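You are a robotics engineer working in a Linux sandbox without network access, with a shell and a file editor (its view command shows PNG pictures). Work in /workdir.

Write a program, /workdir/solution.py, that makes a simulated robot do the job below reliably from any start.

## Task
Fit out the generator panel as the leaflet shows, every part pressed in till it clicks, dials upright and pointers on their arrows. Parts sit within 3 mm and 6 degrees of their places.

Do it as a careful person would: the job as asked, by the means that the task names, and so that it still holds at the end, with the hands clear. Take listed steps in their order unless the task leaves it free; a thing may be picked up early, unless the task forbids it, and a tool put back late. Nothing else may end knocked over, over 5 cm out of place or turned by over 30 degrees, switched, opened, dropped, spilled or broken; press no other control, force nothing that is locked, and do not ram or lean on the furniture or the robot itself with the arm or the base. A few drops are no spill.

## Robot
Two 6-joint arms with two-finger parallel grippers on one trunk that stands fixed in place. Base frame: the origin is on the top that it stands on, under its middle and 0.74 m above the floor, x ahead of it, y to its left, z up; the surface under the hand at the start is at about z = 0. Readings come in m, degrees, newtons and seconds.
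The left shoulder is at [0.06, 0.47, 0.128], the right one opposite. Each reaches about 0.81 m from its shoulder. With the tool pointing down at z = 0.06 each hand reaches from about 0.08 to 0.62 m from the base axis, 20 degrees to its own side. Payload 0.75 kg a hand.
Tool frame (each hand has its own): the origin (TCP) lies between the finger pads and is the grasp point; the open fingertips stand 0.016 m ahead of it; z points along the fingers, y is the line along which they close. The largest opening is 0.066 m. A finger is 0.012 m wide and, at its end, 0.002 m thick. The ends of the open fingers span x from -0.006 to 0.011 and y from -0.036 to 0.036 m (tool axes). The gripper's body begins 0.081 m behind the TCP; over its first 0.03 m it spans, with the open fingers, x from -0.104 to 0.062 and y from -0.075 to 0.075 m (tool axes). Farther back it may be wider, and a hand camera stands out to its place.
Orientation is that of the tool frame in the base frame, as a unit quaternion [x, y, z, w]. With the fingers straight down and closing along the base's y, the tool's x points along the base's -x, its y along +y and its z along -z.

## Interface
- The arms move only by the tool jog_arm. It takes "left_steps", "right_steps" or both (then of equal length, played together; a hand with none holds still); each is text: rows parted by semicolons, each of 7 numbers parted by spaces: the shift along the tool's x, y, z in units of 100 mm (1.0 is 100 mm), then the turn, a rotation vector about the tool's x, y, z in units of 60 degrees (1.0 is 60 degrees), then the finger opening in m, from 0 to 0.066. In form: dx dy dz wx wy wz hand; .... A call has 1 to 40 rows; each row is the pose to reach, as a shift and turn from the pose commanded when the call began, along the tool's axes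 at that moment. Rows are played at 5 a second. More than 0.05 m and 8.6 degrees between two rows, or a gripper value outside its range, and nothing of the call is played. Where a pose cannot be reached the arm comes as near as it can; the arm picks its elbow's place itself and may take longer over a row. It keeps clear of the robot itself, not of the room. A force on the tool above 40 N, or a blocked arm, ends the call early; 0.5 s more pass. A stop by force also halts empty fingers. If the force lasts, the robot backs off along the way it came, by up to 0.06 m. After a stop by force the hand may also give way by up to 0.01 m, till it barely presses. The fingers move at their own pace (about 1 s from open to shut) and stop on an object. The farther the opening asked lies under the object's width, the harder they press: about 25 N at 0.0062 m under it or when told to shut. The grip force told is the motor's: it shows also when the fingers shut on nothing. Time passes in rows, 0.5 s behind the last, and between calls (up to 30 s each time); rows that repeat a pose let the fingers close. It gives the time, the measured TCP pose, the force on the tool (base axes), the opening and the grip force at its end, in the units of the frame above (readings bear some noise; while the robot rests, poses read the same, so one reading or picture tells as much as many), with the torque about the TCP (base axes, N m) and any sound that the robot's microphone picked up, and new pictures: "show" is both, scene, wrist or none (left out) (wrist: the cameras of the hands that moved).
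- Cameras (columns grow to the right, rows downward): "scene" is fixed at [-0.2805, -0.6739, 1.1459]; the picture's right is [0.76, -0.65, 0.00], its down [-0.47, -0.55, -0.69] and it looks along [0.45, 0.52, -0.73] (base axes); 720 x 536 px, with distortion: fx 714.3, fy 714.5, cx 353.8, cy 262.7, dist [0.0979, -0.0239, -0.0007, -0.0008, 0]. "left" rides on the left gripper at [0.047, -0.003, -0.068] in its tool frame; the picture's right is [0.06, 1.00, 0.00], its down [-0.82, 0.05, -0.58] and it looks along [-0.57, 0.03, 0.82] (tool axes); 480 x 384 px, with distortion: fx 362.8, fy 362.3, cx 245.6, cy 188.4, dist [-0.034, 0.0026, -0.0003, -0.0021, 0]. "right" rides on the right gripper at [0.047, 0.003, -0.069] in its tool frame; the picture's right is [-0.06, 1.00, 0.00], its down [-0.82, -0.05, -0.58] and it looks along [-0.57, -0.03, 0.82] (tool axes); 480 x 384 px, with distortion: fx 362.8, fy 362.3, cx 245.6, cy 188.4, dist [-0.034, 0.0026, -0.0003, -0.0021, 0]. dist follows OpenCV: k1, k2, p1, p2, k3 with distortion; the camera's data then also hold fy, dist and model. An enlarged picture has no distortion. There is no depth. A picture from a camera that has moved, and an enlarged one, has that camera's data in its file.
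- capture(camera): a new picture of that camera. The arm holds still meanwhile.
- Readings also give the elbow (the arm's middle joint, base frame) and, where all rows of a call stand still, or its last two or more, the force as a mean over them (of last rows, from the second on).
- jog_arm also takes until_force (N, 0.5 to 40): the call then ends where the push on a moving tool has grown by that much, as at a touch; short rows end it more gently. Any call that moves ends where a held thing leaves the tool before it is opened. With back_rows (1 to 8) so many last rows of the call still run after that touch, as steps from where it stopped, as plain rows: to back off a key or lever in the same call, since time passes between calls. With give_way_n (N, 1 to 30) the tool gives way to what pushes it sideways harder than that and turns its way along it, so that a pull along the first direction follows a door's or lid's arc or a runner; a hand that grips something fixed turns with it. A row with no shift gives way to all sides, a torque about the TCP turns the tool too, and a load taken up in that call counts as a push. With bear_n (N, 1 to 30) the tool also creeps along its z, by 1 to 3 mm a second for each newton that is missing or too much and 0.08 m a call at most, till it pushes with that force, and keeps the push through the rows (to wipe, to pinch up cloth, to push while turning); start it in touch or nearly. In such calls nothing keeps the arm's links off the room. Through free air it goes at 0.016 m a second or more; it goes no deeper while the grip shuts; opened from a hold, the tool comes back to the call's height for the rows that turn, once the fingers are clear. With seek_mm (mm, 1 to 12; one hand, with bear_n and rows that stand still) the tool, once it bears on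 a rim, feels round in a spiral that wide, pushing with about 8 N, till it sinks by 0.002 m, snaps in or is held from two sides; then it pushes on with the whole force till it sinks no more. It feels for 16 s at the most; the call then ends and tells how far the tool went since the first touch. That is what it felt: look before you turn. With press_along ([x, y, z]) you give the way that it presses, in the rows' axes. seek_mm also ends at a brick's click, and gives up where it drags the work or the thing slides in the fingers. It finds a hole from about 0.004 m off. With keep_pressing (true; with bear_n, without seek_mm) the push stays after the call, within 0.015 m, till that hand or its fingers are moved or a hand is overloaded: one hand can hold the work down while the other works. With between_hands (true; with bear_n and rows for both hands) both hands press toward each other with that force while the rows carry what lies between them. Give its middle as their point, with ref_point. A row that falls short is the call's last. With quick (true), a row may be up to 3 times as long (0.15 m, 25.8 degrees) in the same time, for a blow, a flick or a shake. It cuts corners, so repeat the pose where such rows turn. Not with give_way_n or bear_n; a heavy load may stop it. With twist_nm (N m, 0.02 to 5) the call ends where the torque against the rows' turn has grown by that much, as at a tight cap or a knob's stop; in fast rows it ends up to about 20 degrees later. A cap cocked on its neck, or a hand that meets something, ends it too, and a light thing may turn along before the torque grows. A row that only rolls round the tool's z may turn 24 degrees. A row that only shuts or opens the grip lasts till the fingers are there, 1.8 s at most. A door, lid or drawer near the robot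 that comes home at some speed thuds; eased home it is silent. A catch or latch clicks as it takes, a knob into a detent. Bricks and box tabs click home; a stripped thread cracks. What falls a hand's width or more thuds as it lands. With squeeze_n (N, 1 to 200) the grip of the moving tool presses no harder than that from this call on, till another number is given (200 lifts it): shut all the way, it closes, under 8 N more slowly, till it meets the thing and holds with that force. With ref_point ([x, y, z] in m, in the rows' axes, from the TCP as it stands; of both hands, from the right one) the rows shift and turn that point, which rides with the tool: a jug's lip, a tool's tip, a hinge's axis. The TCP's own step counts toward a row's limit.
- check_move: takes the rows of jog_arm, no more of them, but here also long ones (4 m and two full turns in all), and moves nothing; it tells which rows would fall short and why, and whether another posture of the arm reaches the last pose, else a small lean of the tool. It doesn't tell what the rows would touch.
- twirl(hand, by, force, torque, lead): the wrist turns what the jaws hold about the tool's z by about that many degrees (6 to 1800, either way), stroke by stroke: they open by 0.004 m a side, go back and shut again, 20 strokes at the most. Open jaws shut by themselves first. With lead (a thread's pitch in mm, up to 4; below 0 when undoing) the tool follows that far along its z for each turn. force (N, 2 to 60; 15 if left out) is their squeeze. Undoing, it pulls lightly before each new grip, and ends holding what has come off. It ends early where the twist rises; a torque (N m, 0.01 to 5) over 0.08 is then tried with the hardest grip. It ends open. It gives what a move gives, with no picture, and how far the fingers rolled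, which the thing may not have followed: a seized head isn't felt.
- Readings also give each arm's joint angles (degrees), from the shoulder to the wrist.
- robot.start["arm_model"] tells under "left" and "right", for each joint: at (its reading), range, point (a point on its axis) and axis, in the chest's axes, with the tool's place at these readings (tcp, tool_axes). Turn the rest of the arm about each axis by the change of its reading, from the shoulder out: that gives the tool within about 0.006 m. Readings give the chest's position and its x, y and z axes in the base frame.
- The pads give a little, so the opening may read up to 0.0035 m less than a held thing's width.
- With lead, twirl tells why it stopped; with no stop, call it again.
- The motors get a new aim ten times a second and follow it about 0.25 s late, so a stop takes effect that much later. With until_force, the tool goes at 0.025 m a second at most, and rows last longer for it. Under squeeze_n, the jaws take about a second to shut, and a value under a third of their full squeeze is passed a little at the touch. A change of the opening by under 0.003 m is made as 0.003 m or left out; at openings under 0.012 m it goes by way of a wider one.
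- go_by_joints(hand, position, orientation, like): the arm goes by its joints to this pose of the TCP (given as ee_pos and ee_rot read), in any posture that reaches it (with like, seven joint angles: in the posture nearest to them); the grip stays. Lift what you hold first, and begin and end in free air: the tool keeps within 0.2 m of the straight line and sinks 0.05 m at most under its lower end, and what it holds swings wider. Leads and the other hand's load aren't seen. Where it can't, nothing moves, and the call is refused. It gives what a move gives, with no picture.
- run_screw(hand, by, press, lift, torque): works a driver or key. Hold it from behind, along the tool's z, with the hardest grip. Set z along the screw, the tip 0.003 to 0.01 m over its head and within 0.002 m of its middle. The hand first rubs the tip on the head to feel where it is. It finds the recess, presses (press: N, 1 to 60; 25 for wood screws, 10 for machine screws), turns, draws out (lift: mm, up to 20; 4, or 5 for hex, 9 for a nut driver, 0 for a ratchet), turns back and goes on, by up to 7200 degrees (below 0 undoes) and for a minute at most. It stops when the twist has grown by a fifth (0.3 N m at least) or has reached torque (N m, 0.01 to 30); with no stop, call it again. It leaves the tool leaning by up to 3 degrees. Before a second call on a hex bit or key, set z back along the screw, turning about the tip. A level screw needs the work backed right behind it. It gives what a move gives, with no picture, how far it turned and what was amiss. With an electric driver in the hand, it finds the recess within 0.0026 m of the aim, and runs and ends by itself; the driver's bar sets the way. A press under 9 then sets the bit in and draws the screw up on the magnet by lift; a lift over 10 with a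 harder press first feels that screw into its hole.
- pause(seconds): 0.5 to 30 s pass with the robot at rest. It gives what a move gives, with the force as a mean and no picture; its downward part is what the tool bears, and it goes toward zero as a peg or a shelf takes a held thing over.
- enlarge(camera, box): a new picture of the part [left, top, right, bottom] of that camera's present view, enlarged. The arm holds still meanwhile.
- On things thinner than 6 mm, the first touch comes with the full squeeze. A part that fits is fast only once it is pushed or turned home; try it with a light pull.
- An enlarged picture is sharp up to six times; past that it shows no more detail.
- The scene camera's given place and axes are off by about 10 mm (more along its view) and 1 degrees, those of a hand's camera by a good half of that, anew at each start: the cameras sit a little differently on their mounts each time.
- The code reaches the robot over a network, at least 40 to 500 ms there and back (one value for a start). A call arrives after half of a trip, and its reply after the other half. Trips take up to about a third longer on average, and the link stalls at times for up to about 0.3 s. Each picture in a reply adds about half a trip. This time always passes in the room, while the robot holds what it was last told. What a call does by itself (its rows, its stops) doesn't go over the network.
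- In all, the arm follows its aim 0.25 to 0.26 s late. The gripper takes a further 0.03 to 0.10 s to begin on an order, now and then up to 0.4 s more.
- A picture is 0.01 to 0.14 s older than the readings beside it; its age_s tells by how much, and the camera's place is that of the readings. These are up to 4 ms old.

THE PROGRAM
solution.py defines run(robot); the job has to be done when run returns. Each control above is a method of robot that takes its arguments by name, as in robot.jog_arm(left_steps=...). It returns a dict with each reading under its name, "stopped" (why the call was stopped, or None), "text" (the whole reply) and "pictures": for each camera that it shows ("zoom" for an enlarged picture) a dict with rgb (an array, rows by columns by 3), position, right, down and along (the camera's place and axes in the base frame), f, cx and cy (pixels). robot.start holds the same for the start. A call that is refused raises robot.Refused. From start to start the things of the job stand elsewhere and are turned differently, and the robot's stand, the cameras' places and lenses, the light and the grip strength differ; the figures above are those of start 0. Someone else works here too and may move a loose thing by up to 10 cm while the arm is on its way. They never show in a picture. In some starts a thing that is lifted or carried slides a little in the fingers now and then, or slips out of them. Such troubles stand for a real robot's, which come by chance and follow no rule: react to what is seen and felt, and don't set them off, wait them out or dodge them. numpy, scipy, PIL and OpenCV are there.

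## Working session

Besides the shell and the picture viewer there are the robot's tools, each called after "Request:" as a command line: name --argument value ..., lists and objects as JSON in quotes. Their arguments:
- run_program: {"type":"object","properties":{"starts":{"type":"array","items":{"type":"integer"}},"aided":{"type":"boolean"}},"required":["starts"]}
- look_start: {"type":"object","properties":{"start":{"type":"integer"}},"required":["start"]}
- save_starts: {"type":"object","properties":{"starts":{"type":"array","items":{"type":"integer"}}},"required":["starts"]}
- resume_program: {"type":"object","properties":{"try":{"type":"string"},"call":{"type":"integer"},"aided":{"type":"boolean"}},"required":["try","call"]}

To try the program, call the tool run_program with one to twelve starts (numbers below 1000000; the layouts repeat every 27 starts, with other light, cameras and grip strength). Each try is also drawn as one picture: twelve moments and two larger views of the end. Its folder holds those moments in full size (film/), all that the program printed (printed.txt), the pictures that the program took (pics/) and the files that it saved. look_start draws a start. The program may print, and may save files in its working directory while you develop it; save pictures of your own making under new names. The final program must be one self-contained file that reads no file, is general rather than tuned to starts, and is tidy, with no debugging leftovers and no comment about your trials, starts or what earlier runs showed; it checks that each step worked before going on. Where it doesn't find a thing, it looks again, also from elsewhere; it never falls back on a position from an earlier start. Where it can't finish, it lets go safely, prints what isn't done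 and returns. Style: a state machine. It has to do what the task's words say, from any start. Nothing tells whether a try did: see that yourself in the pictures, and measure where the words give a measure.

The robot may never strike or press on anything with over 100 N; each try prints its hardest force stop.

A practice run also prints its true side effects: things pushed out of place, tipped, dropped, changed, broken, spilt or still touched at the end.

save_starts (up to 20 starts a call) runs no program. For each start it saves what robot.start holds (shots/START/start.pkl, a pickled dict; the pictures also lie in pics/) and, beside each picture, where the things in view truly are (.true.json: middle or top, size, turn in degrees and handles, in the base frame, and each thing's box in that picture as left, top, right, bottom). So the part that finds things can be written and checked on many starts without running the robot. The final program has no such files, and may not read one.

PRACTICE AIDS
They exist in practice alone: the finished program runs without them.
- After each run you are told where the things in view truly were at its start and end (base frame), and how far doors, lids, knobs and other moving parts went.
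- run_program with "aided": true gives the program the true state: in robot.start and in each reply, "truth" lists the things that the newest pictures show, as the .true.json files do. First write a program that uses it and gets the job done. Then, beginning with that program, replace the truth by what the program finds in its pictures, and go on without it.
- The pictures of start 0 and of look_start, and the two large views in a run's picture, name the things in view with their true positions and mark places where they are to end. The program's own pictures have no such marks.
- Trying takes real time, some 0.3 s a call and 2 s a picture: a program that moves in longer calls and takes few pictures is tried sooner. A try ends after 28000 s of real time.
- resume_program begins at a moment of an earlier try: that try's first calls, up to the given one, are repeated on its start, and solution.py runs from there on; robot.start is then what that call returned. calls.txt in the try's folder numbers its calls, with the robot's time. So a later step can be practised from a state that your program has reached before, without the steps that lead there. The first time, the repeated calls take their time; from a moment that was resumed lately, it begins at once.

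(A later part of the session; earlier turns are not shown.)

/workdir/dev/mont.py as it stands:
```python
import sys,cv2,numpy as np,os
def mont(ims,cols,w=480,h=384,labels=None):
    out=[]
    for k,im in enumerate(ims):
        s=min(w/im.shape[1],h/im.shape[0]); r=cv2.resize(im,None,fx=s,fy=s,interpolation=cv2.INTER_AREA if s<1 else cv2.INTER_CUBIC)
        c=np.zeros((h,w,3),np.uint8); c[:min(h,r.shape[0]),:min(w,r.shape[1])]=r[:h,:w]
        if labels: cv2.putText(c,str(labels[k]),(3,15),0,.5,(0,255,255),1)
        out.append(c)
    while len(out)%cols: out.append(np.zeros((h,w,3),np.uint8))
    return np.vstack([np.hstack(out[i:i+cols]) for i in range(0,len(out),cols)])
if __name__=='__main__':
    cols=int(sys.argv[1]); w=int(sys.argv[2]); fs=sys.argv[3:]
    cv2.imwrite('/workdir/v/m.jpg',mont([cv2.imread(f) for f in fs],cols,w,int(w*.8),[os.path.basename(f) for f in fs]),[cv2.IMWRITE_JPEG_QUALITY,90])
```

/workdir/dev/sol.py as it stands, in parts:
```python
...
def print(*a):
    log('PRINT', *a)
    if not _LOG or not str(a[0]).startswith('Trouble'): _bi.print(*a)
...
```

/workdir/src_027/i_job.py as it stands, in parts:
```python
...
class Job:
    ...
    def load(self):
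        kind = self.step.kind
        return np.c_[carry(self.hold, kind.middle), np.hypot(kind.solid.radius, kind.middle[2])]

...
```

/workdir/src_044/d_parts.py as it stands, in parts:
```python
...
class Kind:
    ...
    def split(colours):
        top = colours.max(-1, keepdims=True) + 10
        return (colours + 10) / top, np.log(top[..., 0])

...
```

Request:
run_program --starts '[216,217,218,219,220,221,222,223,224]'

```text
start 216: the program ran to its end; ended at 1601 s after 1029 calls; force stops 0; side effects: none; picture: runs/044_start216/film.png
truly, at the start (base frame, m): generator panel middle [0.24, 0.128, 0.033], turned 179.0 degrees; square speed meter middle [0.43, 0.423, 0.02], turned -36.0 degrees; round oil gauge middle [0.443, -0.134, 0.02], turned -105.0 degrees; alarm buzzer middle [0.278, 0.352, 0.017], turned 99.0 degrees; red mushroom button middle [0.265, -0.169, 0.024], turned 39.0 degrees; panel bulb middle [0.182, 0.301, 0.007], turned 164.0 degrees; panel bulb middle [0.311, -0.058, 0.007], turned -119.0 degrees; panel bulb middle [0.453, 0.178, 0.007], turned 123.0 degrees; panel bulb middle [0.332, 0.28, 0.007], turned -160.0 degrees; white lamp lens middle [0.236, -0.078, 0.014], turned 117.0 degrees; green lamp lens middle [0.416, 0.282, 0.014], turned 5.0 degrees; orange lamp lens middle [0.362, -0.158, 0.014], turned 8.0 degrees; red lamp lens middle [0.302, 0.444, 0.014], turned -50.0 degrees; blue push button middle [0.415, -0.03, 0.013], turned -25.0 degrees; green push button middle [0.569, 0.459, 0.013], turned -81.0 degrees; red push button middle [0.199, -0.148, 0.013], turned 158.0 degrees
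truly, at the end (base frame, m): generator panel middle [0.24, 0.128, 0.033], turned 179.0 degrees; square speed meter middle [0.356, 0.066, 0.044], turned 179.0 degrees; round oil gauge middle [0.28, 0.067, 0.044], turned 178.0 degrees; alarm buzzer middle [0.208, 0.069, 0.049], turned 74.0 degrees; red mushroom button middle [0.126, 0.07, 0.056], turned -22.0 degrees; panel bulb middle [0.313, 0.133, 0.064], turned -15.0 degrees; white lamp lens middle [0.368, 0.131, 0.067], turned -124.0 degrees; green lamp lens middle [0.313, 0.133, 0.067], turned -176.0 degrees; orange lamp lens middle [0.258, 0.134, 0.067], turned 158.0 degrees; red lamp lens middle [0.203, 0.135, 0.067], turned -96.0 degrees; blue push button middle [0.369, 0.191, 0.049], turned 139.0 degrees; green push button middle [0.314, 0.193, 0.049], turned -60.0 degrees; red push button middle [0.259, 0.194, 0.049], turned -142.0 degrees; yellow push button middle [0.204, 0.195, 0.049], turned -94.0 degrees; black pointer knob middle [0.128, 0.138, 0.063], turned 176.0 degrees; grey pointer knob middle [0.129, 0.198, 0.063], turned 177.0 degrees
All parts are in.

start 217: the program ran to its end; ended at 1529 s after 1034 calls; force stops 0; side effects: none; picture: runs/044_start217/film.png
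truly, at the start (base frame, m): generator panel middle [0.299, 0.109, 0.033], turned 1.0 degrees; square speed meter middle [0.331, 0.478, 0.02], turned 51.0 degrees; round oil gauge middle [0.335, -0.133, 0.02], turned -54.0 degrees; red mushroom button middle [0.315, -0.051, 0.024], turned 55.0 degrees; panel bulb middle [0.468, 0.267, 0.007], turned 140.0 degrees; panel bulb middle [0.45, -0.06, 0.007], turned -79.0 degrees; panel bulb middle [0.324, 0.324, 0.007], turned 133.0 degrees; panel bulb middle [0.33, -0.227, 0.007], turned -157.0 degrees; white lamp lens middle [0.422, -0.192, 0.014], turned -162.0 degrees; green lamp lens middle [0.219, 0.298, 0.014], turned 117.0 degrees; red lamp lens middle [0.585, 0.381, 0.014], turned 171.0 degrees; green push button middle [0.179, 0.391, 0.013], turned 151.0 degrees; red push button middle [0.133, -0.096, 0.013], turned 71.0 degrees; yellow push button middle [0.41, 0.334, 0.013], turned 134.0 degrees; black pointer knob middle [0.469, 0.4, 0.009], turned -94.0 degrees; grey pointer knob middle [0.567, -0.235, 0.009], turned 166.0 degrees
truly, at the end (base frame, m): generator panel middle [0.299, 0.108, 0.033], turned 1.0 degrees; square speed meter middle [0.18, 0.167, 0.044], turned 0.0 degrees; round oil gauge middle [0.256, 0.168, 0.044], turned 0.0 degrees; alarm buzzer middle [0.328, 0.169, 0.049], turned 170.0 degrees; red mushroom button middle [0.41, 0.169, 0.056], turned 144.0 degrees; panel bulb middle [0.281, 0.102, 0.064], turned 147.0 degrees; panel bulb middle [0.226, 0.102, 0.064], turned 20.0 degrees; white lamp lens middle [0.171, 0.101, 0.067], turned 18.0 degrees; green lamp lens middle [0.226, 0.102, 0.067], turned -47.0 degrees; orange lamp lens middle [0.281, 0.102, 0.067], turned 142.0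 degrees; red lamp lens middle [0.336, 0.103, 0.067], turned 139.0 degrees; blue push button middle [0.172, 0.041, 0.049], turned -134.0 degrees; green push button middle [0.227, 0.042, 0.049], turned -167.0 degrees; red push button middle [0.282, 0.042, 0.049], turned -30.0 degrees; yellow push button middle [0.337, 0.043, 0.049], turned 75.0 degrees; black pointer knob middle [0.411, 0.101, 0.063], turned 1.0 degrees
All parts are in.

start 218: the program ran to its end; ended at 1927 s after 1155 calls; force stops 0; side effects: none; picture: runs/044_start218/film.png
truly, at the start (base frame, m): generator panel middle [0.249, 0.115, 0.033], turned -11.0 degrees; square speed meter middle [0.516, 0.499, 0.02], turned -96.0 degrees; round oil gauge middle [0.499, -0.071, 0.02], turned -116.0 degrees; alarm buzzer middle [0.203, 0.282, 0.017], turned 107.0 degrees; red mushroom button middle [0.093, -0.1, 0.024], turned -126.0 degrees; panel bulb middle [0.393, 0.505, 0.007], turned -96.0 degrees; panel bulb middle [0.323, -0.066, 0.007], turned 65.0 degrees; panel bulb middle [0.238, 0.386, 0.007], turned -126.0 degrees; panel bulb middle [0.157, -0.097, 0.007], turned 147.0 degrees; white lamp lens middle [0.47, 0.028, 0.014], turned 30.0 degrees; green lamp lens middle [0.288, 0.385, 0.014], turned -161.0 degrees; orange lamp lens middle [0.369, -0.067, 0.014], turned 18.0 degrees; red lamp lens middle [0.135, 0.318, 0.014], turned -166.0 degrees; blue push button middle [0.431, -0.095, 0.013], turned -83.0 degrees; green push button middle [0.372, 0.427, 0.013], turned -68.0 degrees; red push button middle [0.581, -0.054, 0.013], turned 142.0 degrees
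truly, at the end (base frame, m): generator panel middle [0.249, 0.115, 0.033], turned -11.0 degrees; square speed meter middle [0.144, 0.196, 0.044], turned -11.0 degrees; round oil gauge middle [0.218, 0.182, 0.044], turned -11.0 degrees; alarm buzzer middle [0.289, 0.169, 0.049], turned 92.0 degrees; red mushroom button middle [0.37, 0.154, 0.056], turned 28.0 degrees; panel bulb middle [0.284, 0.103, 0.064], turned 155.0 degrees; white lamp lens middle [0.122, 0.133, 0.067], turned -131.0 degrees; green lamp lens middle [0.176, 0.123, 0.067], turned -67.0 degrees; orange lamp lens middle [0.23, 0.113, 0.067], turned -68.0 degrees; red lamp lens middle [0.284, 0.103, 0.067], turned -41.0 degrees; blue push button middle [0.111, 0.074, 0.049], turned 114.0 degrees; green push button middle [0.165, 0.064, 0.049], turned -97.0 degrees; red push button middle [0.219, 0.054, 0.049], turned -19.0 degrees; yellow push button middle [0.273, 0.044, 0.049], turned 83.0 degrees; black pointer knob middle [0.357, 0.087, 0.063], turned -14.0 degrees; grey pointer knob middle [0.346, 0.028, 0.063], turned -10.0 degrees
Trouble: the red button does not show where it was
Trouble: the yellow button does not show where it was
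Trouble: the black knob is not home in its socket
All parts are in.

start 219: the program ran to its end; ended at 2372 s after 1184 calls; force stops 0; side effects: none; picture: runs/044_start219/film.png
truly, at the start (base frame, m): generator panel middle [0.32, 0.11, 0.033], turned -90.0 degrees; square speed meter middle [0.553, 0.396, 0.02], turned -63.0 degrees; round oil gauge middle [0.6, -0.208, 0.02], turned 121.0 degrees; alarm buzzer middle [0.262, 0.424, 0.017], turned -90.0 degrees; red mushroom button middle [0.365, -0.105, 0.024], turned 70.0 degrees; panel bulb middle [0.131, 0.265, 0.007], turned 169.0 degrees; panel bulb middle [0.299, -0.203, 0.007], turned -51.0 degrees; panel bulb middle [0.202, 0.352, 0.007], turned 116.0 degrees; panel bulb middle [0.458, 0.055, 0.007], turned -91.0 degrees; white lamp lens middle [0.124, 0.048, 0.014], turned -135.0 degrees; green lamp lens middle [0.552, 0.47, 0.014], turned -111.0 degrees; orange lamp lens middle [0.464, -0.109, 0.014], turned -79.0 degrees; red lamp lens middle [0.358, 0.462, 0.014], turned -156.0 degrees; blue push button middle [0.144, -0.021, 0.013], turned 100.0 degrees; green push button middle [0.265, 0.339, 0.013], turned 37.0 degrees; red push button middle [0.029, -0.134, 0.013], turned -12.0 degrees
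truly, at the end (base frame, m): generator panel middle [0.32, 0.11, 0.033], turned -90.0 degrees; square speed meter middle [0.38, 0.228, 0.044], turned -90.0 degrees; round oil gauge middle [0.38, 0.152, 0.044], turned -90.0 degrees; alarm buzzer middle [0.38, 0.08, 0.049], turned 75.0 degrees; red mushroom button middle [0.38, -0.002, 0.056], turned -5.0 degrees; panel bulb middle [0.314, 0.073, 0.064], turned 140.0 degrees; white lamp lens middle [0.314, 0.238, 0.067], turned -164.0 degrees; green lamp lens middle [0.314, 0.183, 0.067], turned 54.0 degrees; orange lamp lens middle [0.314, 0.128, 0.067], turned -4.0 degrees; red lamp lens middle [0.314, 0.073, 0.067], turned 24.0 degrees; blue push button middle [0.254, 0.238, 0.049], turned 165.0 degrees; green push button middle [0.254, 0.183, 0.049], turned -138.0 degrees; red push button middle [0.254, 0.128, 0.049], turned -29.0 degrees; yellow push button middle [0.254, 0.073, 0.049], turned 83.0 degrees; black pointer knob middle [0.312, -0.002, 0.063], turned -91.0 degrees; grey pointer knob middle [0.252, -0.002, 0.063], turned -90.0 degrees
Trouble: the speed meter does not show where it was
Trouble: the red button does not show where it was
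All parts are in.

start 220: the program ran to its end; ended at 2596 s after 1391 calls; force stops 0; side effects: none; picture: runs/044_start220/film.png
truly, at the start (base frame, m): generator panel middle [0.32, 0.11, 0.033], turned -90.0 degrees; square speed meter middle [0.524, 0.391, 0.02], turned -73.0 degrees; round oil gauge middle [0.434, -0.139, 0.02], turned -47.0 degrees; alarm buzzer middle [0.389, 0.34, 0.017], turned 52.0 degrees; red mushroom button middle [0.177, -0.13, 0.024], turned 102.0 degrees; panel bulb middle [0.31, 0.32, 0.007], turned -161.0 degrees; panel bulb middle [0.478, 0.04, 0.007], turned 143.0 degrees; panel bulb middle [0.142, 0.233, 0.007], turned 70.0 degrees; panel bulb middle [0.5, -0.231, 0.007], turned -167.0 degrees; white lamp lens middle [0.304, -0.196, 0.014], turned -70.0 degrees; green lamp lens middle [0.305, 0.417, 0.014], turned -30.0 degrees; orange lamp lens middle [0.508, -0.182, 0.014], turned -25.0 degrees; red lamp lens middle [0.233, 0.487, 0.014], turned -77.0 degrees; blue push button middle [0.1, 0.07, 0.013], turned -172.0 degrees; green push button middle [0.472, 0.299, 0.013], turned -94.0 degrees; red push button middle [0.351, -0.125, 0.013], turned -132.0 degrees
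truly, at the end (base frame, m): generator panel middle [0.32, 0.11, 0.033], turned -90.0 degrees; square speed meter middle [0.38, 0.228, 0.044], turned -90.0 degrees; round oil gauge middle [0.38, 0.152, 0.044], turned -90.0 degrees; alarm buzzer middle [0.38, 0.08, 0.049], turned -32.0 degrees; red mushroom button middle [0.38, -0.002, 0.056], turned -48.0 degrees; white lamp lens middle [0.314, 0.238, 0.067], turned 95.0 degrees; green lamp lens middle [0.314, 0.183, 0.067], turned -60.0 degrees; orange lamp lens middle [0.314, 0.128, 0.067], turned 93.0 degrees; red lamp lens middle [0.314, 0.073, 0.067], turned -16.0 degrees; blue push button middle [0.254, 0.238, 0.049], turned -31.0 degrees; green push button middle [0.254, 0.183, 0.049], turned -7.0 degrees; red push button middle [0.254, 0.128, 0.049], turned -116.0 degrees; yellow push button middle [0.254, 0.073, 0.049], turned 14.0 degrees; black pointer knob middle [0.312, -0.002, 0.063], turned -91.0 degrees; grey pointer knob middle [0.457, 0.091, 0.009], turned -125.0 degrees; plug-in relay middle [0.302, -0.35, 0.02], turned -83.0 degrees
Trouble: the grey knob was not found
Trouble: the grey knob was not found
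Trouble: the grey knob was not found
Trouble: the grey knob was not found
Not done: the grey knob at (112, -68) mm on the panel

start 221: the program ran to its end; ended at 1684 s after 1117 calls; force stops 0; side effects: none; picture: runs/044_start221/film.png
truly, at the start (base frame, m): generator panel middle [0.32, 0.11, 0.033], turned -90.0 degrees; square speed meter middle [0.446, 0.42, 0.02], turned -96.0 degrees; round oil gauge middle [0.433, -0.205, 0.02], turned 19.0 degrees; alarm buzzer middle [0.251, 0.347, 0.017], turned 142.0 degrees; red mushroom button middle [0.326, -0.146, 0.024], turned -158.0 degrees; panel bulb middle [0.176, 0.276, 0.007], turned -148.0 degrees; panel bulb middle [0.321, -0.088, 0.007], turned 130.0 degrees; panel bulb middle [0.469, 0.229, 0.007], turned -119.0 degrees; panel bulb middle [0.262, -0.134, 0.007], turned 55.0 degrees; white lamp lens middle [0.525, -0.158, 0.014], turned -146.0 degrees; green lamp lens middle [0.223, 0.443, 0.014], turned -110.0 degrees; orange lamp lens middle [0.621, -0.18, 0.014], turned -168.0 degrees; red lamp lens middle [0.387, 0.335, 0.014], turned -14.0 degrees; blue push button middle [0.453, -0.101, 0.013], turned -12.0 degrees; green push button middle [0.119, 0.133, 0.013], turned -65.0 degrees; red push button middle [0.238, -0.18, 0.013], turned 178.0 degrees
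truly, at the end (base frame, m): generator panel middle [0.32, 0.11, 0.033], turned -90.0 degrees; square speed meter middle [0.38, 0.228, 0.044], turned -90.0 degrees; round oil gauge middle [0.38, 0.152, 0.044], turned -90.0 degrees; alarm buzzer middle [0.38, 0.08, 0.049], turned -25.0 degrees; red mushroom button middle [0.38, -0.002, 0.056], turned 172.0 degrees; panel bulb middle [0.314, 0.238, 0.064], turned -54.0 degrees; white lamp lens middle [0.314, 0.238, 0.067], turned 35.0 degrees; green lamp lens middle [0.314, 0.183, 0.067], turned -124.0 degrees; orange lamp lens middle [0.314, 0.128, 0.067], turned -123.0 degrees; red lamp lens middle [0.314, 0.073, 0.067], turned -29.0 degrees; blue push button middle [0.254, 0.238, 0.049], turned -162.0 degrees; green push button middle [0.254, 0.183, 0.049], turned 117.0 degrees; red push button middle [0.254, 0.128, 0.049], turned -135.0 degrees; yellow push button middle [0.254, 0.073, 0.049], turned -74.0 degrees; black pointer knob middle [0.312, -0.002, 0.063], turned -90.0 degrees; grey pointer knob middle [0.252, -0.002, 0.063], turned -90.0 degrees
Trouble: the mushroom button sticks on its way into the socket
All parts are in.

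start 222: the program ran to its end; ended at 1649 s after 1116 calls; force stops 0; side effects: none; picture: runs/044_start222/film.png
truly, at the start (base frame, m): generator panel middle [0.319, 0.168, 0.033], turned -89.0 degrees; square speed meter middle [0.503, 0.544, 0.02], turned -106.0 degrees; round oil gauge middle [0.34, -0.077, 0.02], turned 167.0 degrees; alarm buzzer middle [0.256, 0.425, 0.017], turned 96.0 degrees; red mushroom button middle [0.143, -0.124, 0.024], turned 113.0 degrees; panel bulb middle [0.255, 0.368, 0.007], turned 87.0 degrees; panel bulb middle [0.471, 0.036, 0.007], turned 108.0 degrees; panel bulb middle [0.453, 0.391, 0.007], turned -162.0 degrees; panel bulb middle [0.148, -0.026, 0.007], turned 163.0 degrees; white lamp lens middle [0.355, -0.172, 0.014], turned 154.0 degrees; green lamp lens middle [0.151, 0.291, 0.014], turned 69.0 degrees; orange lamp lens middle [0.502, -0.149, 0.014], turned -4.0 degrees; red lamp lens middle [0.603, 0.483, 0.014], turned -36.0 degrees; blue push button middle [0.154, 0.109, 0.013], turned -109.0 degrees; green push button middle [0.16, 0.166, 0.013], turned 111.0 degrees; red push button middle [0.217, -0.088, 0.013], turned -175.0 degrees
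truly, at the end (base frame, m): generator panel middle [0.319, 0.168, 0.033], turned -89.0 degrees; square speed meter middle [0.377, 0.287, 0.044], turned -90.0 degrees; round oil gauge middle [0.378, 0.211, 0.044], turned -89.0 degrees; alarm buzzer middle [0.379, 0.139, 0.049], turned -111.0 degrees; red mushroom button middle [0.381, 0.057, 0.056], turned 55.0 degrees; panel bulb middle [0.313, 0.131, 0.064], turned 13.0 degrees; white lamp lens middle [0.31, 0.296, 0.067], turned 169.0 degrees; green lamp lens middle [0.311, 0.241, 0.067], turned 26.0 degrees; orange lamp lens middle [0.312, 0.186, 0.067], turned -31.0 degrees; red lamp lens middle [0.313, 0.131, 0.067], turned 116.0 degrees; blue push button middle [0.25, 0.295, 0.049], turned 75.0 degrees; green push button middle [0.251, 0.24, 0.049], turned 126.0 degrees; red push button middle [0.252, 0.185, 0.049], turned -136.0 degrees; yellow push button middle [0.253, 0.13, 0.049], turned 177.0 degrees; black pointer knob middle [0.313, 0.056, 0.063], turned -88.0 degrees; grey pointer knob middle [0.253, 0.055, 0.063], turned -90.0 degrees
Trouble: the blue button does not show where it was
All parts are in.

start 223: the program ran to its end; ended at 1688 s after 1105 calls; force stops 0; side effects: none; picture: runs/044_start223/film.png
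truly, at the start (base frame, m): generator panel middle [0.324, 0.148, 0.033], turned -85.0 degrees; square speed meter middle [0.089, 0.333, 0.02], turned 112.0 degrees; round oil gauge middle [0.564, -0.193, 0.02], turned 22.0 degrees; alarm buzzer middle [0.328, 0.383, 0.017], turned -79.0 degrees; red mushroom button middle [0.093, -0.111, 0.024], turned 149.0 degrees; panel bulb middle [0.153, 0.151, 0.007], turned -135.0 degrees; panel bulb middle [0.581, 0.424, 0.007], turned 96.0 degrees; panel bulb middle [0.419, -0.128, 0.007], turned 148.0 degrees; white lamp lens middle [0.479, -0.157, 0.014], turned -36.0 degrees; green lamp lens middle [0.082, 0.169, 0.014], turned -163.0 degrees; orange lamp lens middle [0.167, 0.071, 0.014], turned 17.0 degrees; red lamp lens middle [0.517, 0.339, 0.014], turned -77.0 degrees; blue push button middle [0.179, -0.058, 0.013], turned 31.0 degrees; green push button middle [0.505, 0.422, 0.013], turned -175.0 degrees; red push button middle [0.236, -0.152, 0.013], turned -118.0 degrees; yellow push button middle [0.161, 0.207, 0.013], turned 109.0 degrees
truly, at the end (base frame, m): generator panel middle [0.324, 0.148, 0.033], turned -85.0 degrees; square speed meter middle [0.375, 0.27, 0.044], turned -85.0 degrees; round oil gauge middle [0.381, 0.194, 0.044], turned -85.0 degrees; alarm buzzer middle [0.387, 0.123, 0.049], turned -22.0 degrees; red mushroom button middle [0.393, 0.041, 0.056], turned 3.0 degrees; panel bulb middle [0.308, 0.275, 0.064], turned -22.0 degrees; white lamp lens middle [0.308, 0.275, 0.067], turned 178.0 degrees; green lamp lens middle [0.313, 0.22, 0.067], turned -144.0 degrees; orange lamp lens middle [0.317, 0.165, 0.067], turned 97.0 degrees; red lamp lens middle [0.321, 0.11, 0.067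], turned -87.0 degrees; blue push button middle [0.248, 0.27, 0.049], turned -26.0 degrees; green push button middle [0.253, 0.215, 0.049], turned 3.0 degrees; red push button middle [0.257, 0.16, 0.049], turned 141.0 degrees; yellow push button middle [0.261, 0.106, 0.049], turned 113.0 degrees; black pointer knob middle [0.325, 0.035, 0.063], turned -83.0 degrees; grey pointer knob middle [0.265, 0.031, 0.063], turned -85.0 degrees
Trouble: the oil gauge does not show where it was
Trouble: the oil gauge does not show where it was
Trouble: the mushroom button does not show where it was
Trouble: the grey knob does not show where it was
All parts are in.

start 224: the program ran to its end; ended at 1673 s after 1078 calls; force stops 0; side effects: none; picture: runs/044_start224/film.png
truly, at the start (base frame, m): generator panel middle [0.32, 0.16, 0.033], turned -90.0 degrees; square speed meter middle [0.493, 0.457, 0.02], turned 19.0 degrees; round oil gauge middle [0.546, -0.125, 0.02], turned -103.0 degrees; alarm buzzer middle [0.263, 0.401, 0.017], turned -45.0 degrees; red mushroom button middle [0.349, -0.163, 0.024], turned 90.0 degrees; panel bulb middle [0.442, 0.547, 0.007], turned -69.0 degrees; panel bulb middle [0.435, -0.077, 0.007], turned 80.0 degrees; panel bulb middle [0.459, 0.131, 0.007], turned 80.0 degrees; panel bulb middle [0.17, 0.161, 0.007], turned 46.0 degrees; white lamp lens middle [0.463, 0.06, 0.014], turned 2.0 degrees; green lamp lens middle [0.196, 0.457, 0.014], turned 32.0 degrees; orange lamp lens middle [0.363, -0.087, 0.014], turned -93.0 degrees; red lamp lens middle [0.32, 0.38, 0.014], turned -174.0 degrees; blue push button middle [0.299, -0.089, 0.013], turned 53.0 degrees; green push button middle [0.294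, 0.469, 0.013], turned 165.0 degrees; red push button middle [0.169, 0.032, 0.013], turned -15.0 degrees
truly, at the end (base frame, m): generator panel middle [0.32, 0.16, 0.033], turned -90.0 degrees; square speed meter middle [0.38, 0.278, 0.044], turned -90.0 degrees; round oil gauge middle [0.38, 0.202, 0.044], turned -89.0 degrees; alarm buzzer middle [0.38, 0.13, 0.049], turned -39.0 degrees; red mushroom button middle [0.38, 0.048, 0.056], turned -120.0 degrees; panel bulb middle [0.314, 0.233, 0.064], turned 1.0 degrees; panel bulb middle [0.314, 0.123, 0.064], turned 0.0 degrees; white lamp lens middle [0.314, 0.288, 0.067], turned 93.0 degrees; green lamp lens middle [0.314, 0.233, 0.067], turned -149.0 degrees; orange lamp lens middle [0.314, 0.178, 0.067], turned -152.0 degrees; red lamp lens middle [0.314, 0.123, 0.067], turned 169.0 degrees; blue push button middle [0.254, 0.288, 0.049], turned 165.0 degrees; green push button middle [0.254, 0.233, 0.049], turned 179.0 degrees; red push button middle [0.254, 0.178, 0.049], turned 132.0 degrees; yellow push button middle [0.254, 0.123, 0.049], turned -1.0 degrees; black pointer knob middle [0.312, 0.048, 0.063], turned -90.0 degrees
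All parts are in.
```

```bash
cd /workdir; cat > dev/spot.py <<'EOF'
# spot.py run x y z t0 t1 -> v/m.jpg : crops of the program's pictures round a place (told camera poses)
import sys,glob,json,cv2,numpy as np; sys.path[:0]=['/workdir/dev']
from mont import mont
run=sys.argv[1]; c=np.array(sys.argv[2:5],float); t0,t1=map(float,sys.argv[5:7])
P=sorted(glob.glob(run+'/pics/*_zoom.png'),key=lambda p:int(p.split('/')[-1].split('_')[0]))
T=[(int(l.split()[0]),float(l.split()[1])) for l in open(run+'/calls.txt') if 'enlarge' in l]; ims=[];lab=[]
for p,t in zip(P[-len(T):],T):
    if not t0<=t[1]<=t1: continue
    j=json.load(open(p[:-3]+'json')); j=j.get('camera',j) if isinstance(j.get('camera'),dict) else j
    d=c-j['position']; z=d@j['along']; u=(j['cx']+j['f']*d@j['right']/z, j['cy']+j['f']*d@j['down']/z) if z>0 else (-1,-1)
    if 0<u[0]<480 and 0<u[1]<384: ims.append(cv2.getRectSubPix(cv2.imread(p),(170,170),u)); lab.append('%d %.0fs'%t)
print(len(ims)); k=max(1,len(ims)//40+(len(ims)%40>0)); cv2.imwrite('/workdir/v/m.jpg',mont(ims[::k],8,170,170,lab[::k]),[cv2.IMWRITE_JPEG_QUALITY,90])
EOF
python3 dev/spot.py runs/044_start220 .457 .091 .009 0 2600; grep -h "grey knob" runs/033_start4/log.txt runs/039_start31/log.txt | grep "study\|leg" | grep -o "^\[[0-9]* [0-9]*s\]\|('grey knob[^)]*)\|leg grey knob [^]]*\]" | paste - - | tr '\n' ' ' | cut -c1-900
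```

```text
96
[93 228s]	('grey knob', 0.31, 1.0) [96 235s]	('grey knob', 0.41, 1.0) [361 676s]	('grey knob', 0.37, 1.0) [1134 1946s]	('grey knob', 0.44, 1.0) [1134 1946s]	leg grey knob [454.  91.   9.] [99 224s]	('grey knob', 0.44, 1.0) [301 544s]	('grey knob', 0.35, 1.0) [845 1288s]	('grey knob', 0.32, 1.0) [1091 1633s]	('grey knob', 0.37, 1.0) [1091 1633s]	leg grey knob [454.  93.   9.] 
```

View /workdir/v/m.jpg

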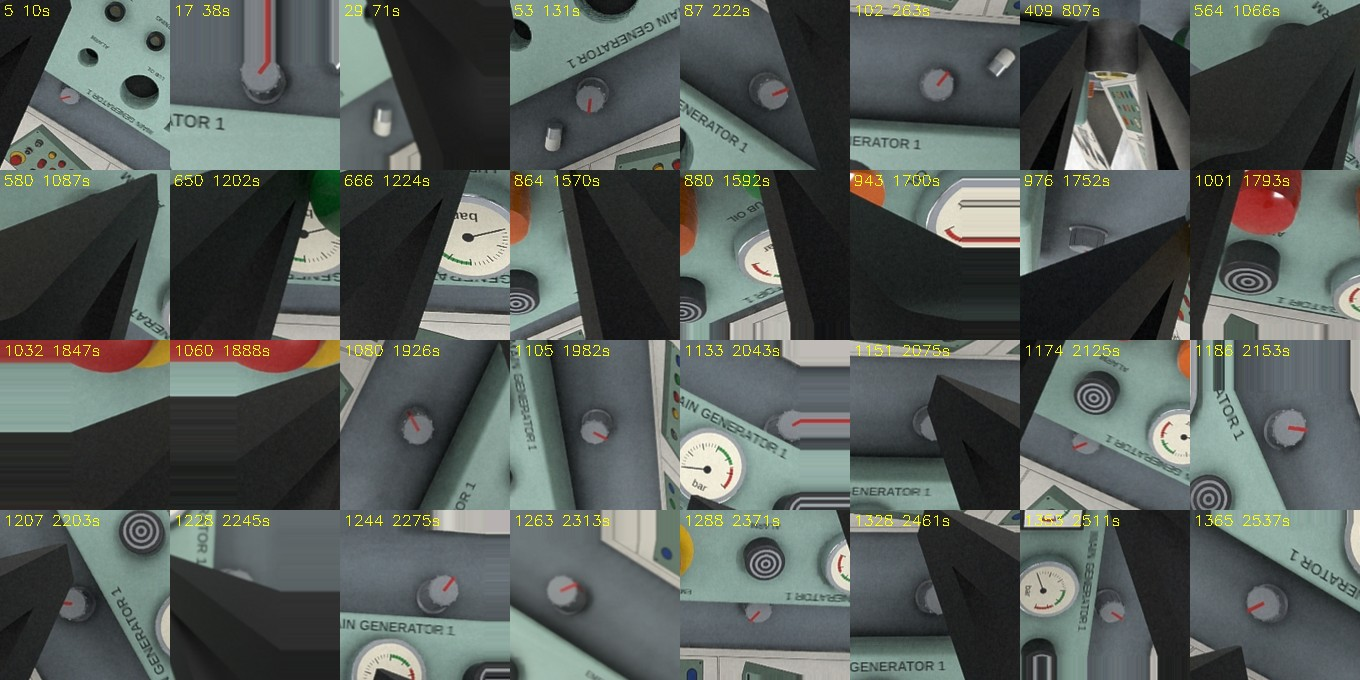

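```bash
cd /workdir && wc -l src/*.py && ls runs | tail -12
```

```text
   161 src/a_geometry.py
   197 src/b_shapes.py
   234 src/c_view.py
   453 src/d_parts.py
   162 src/e_room.py
   265 src/f_arm.py
   212 src/g_plan.py
   229 src/h_scene.py
   518 src/i_job.py
  2431 total
042_start133
042_start134
043_start127
044_start216
044_start217
044_start218
044_start219
044_start220
044_start221
044_start222
044_start223
044_start224
```

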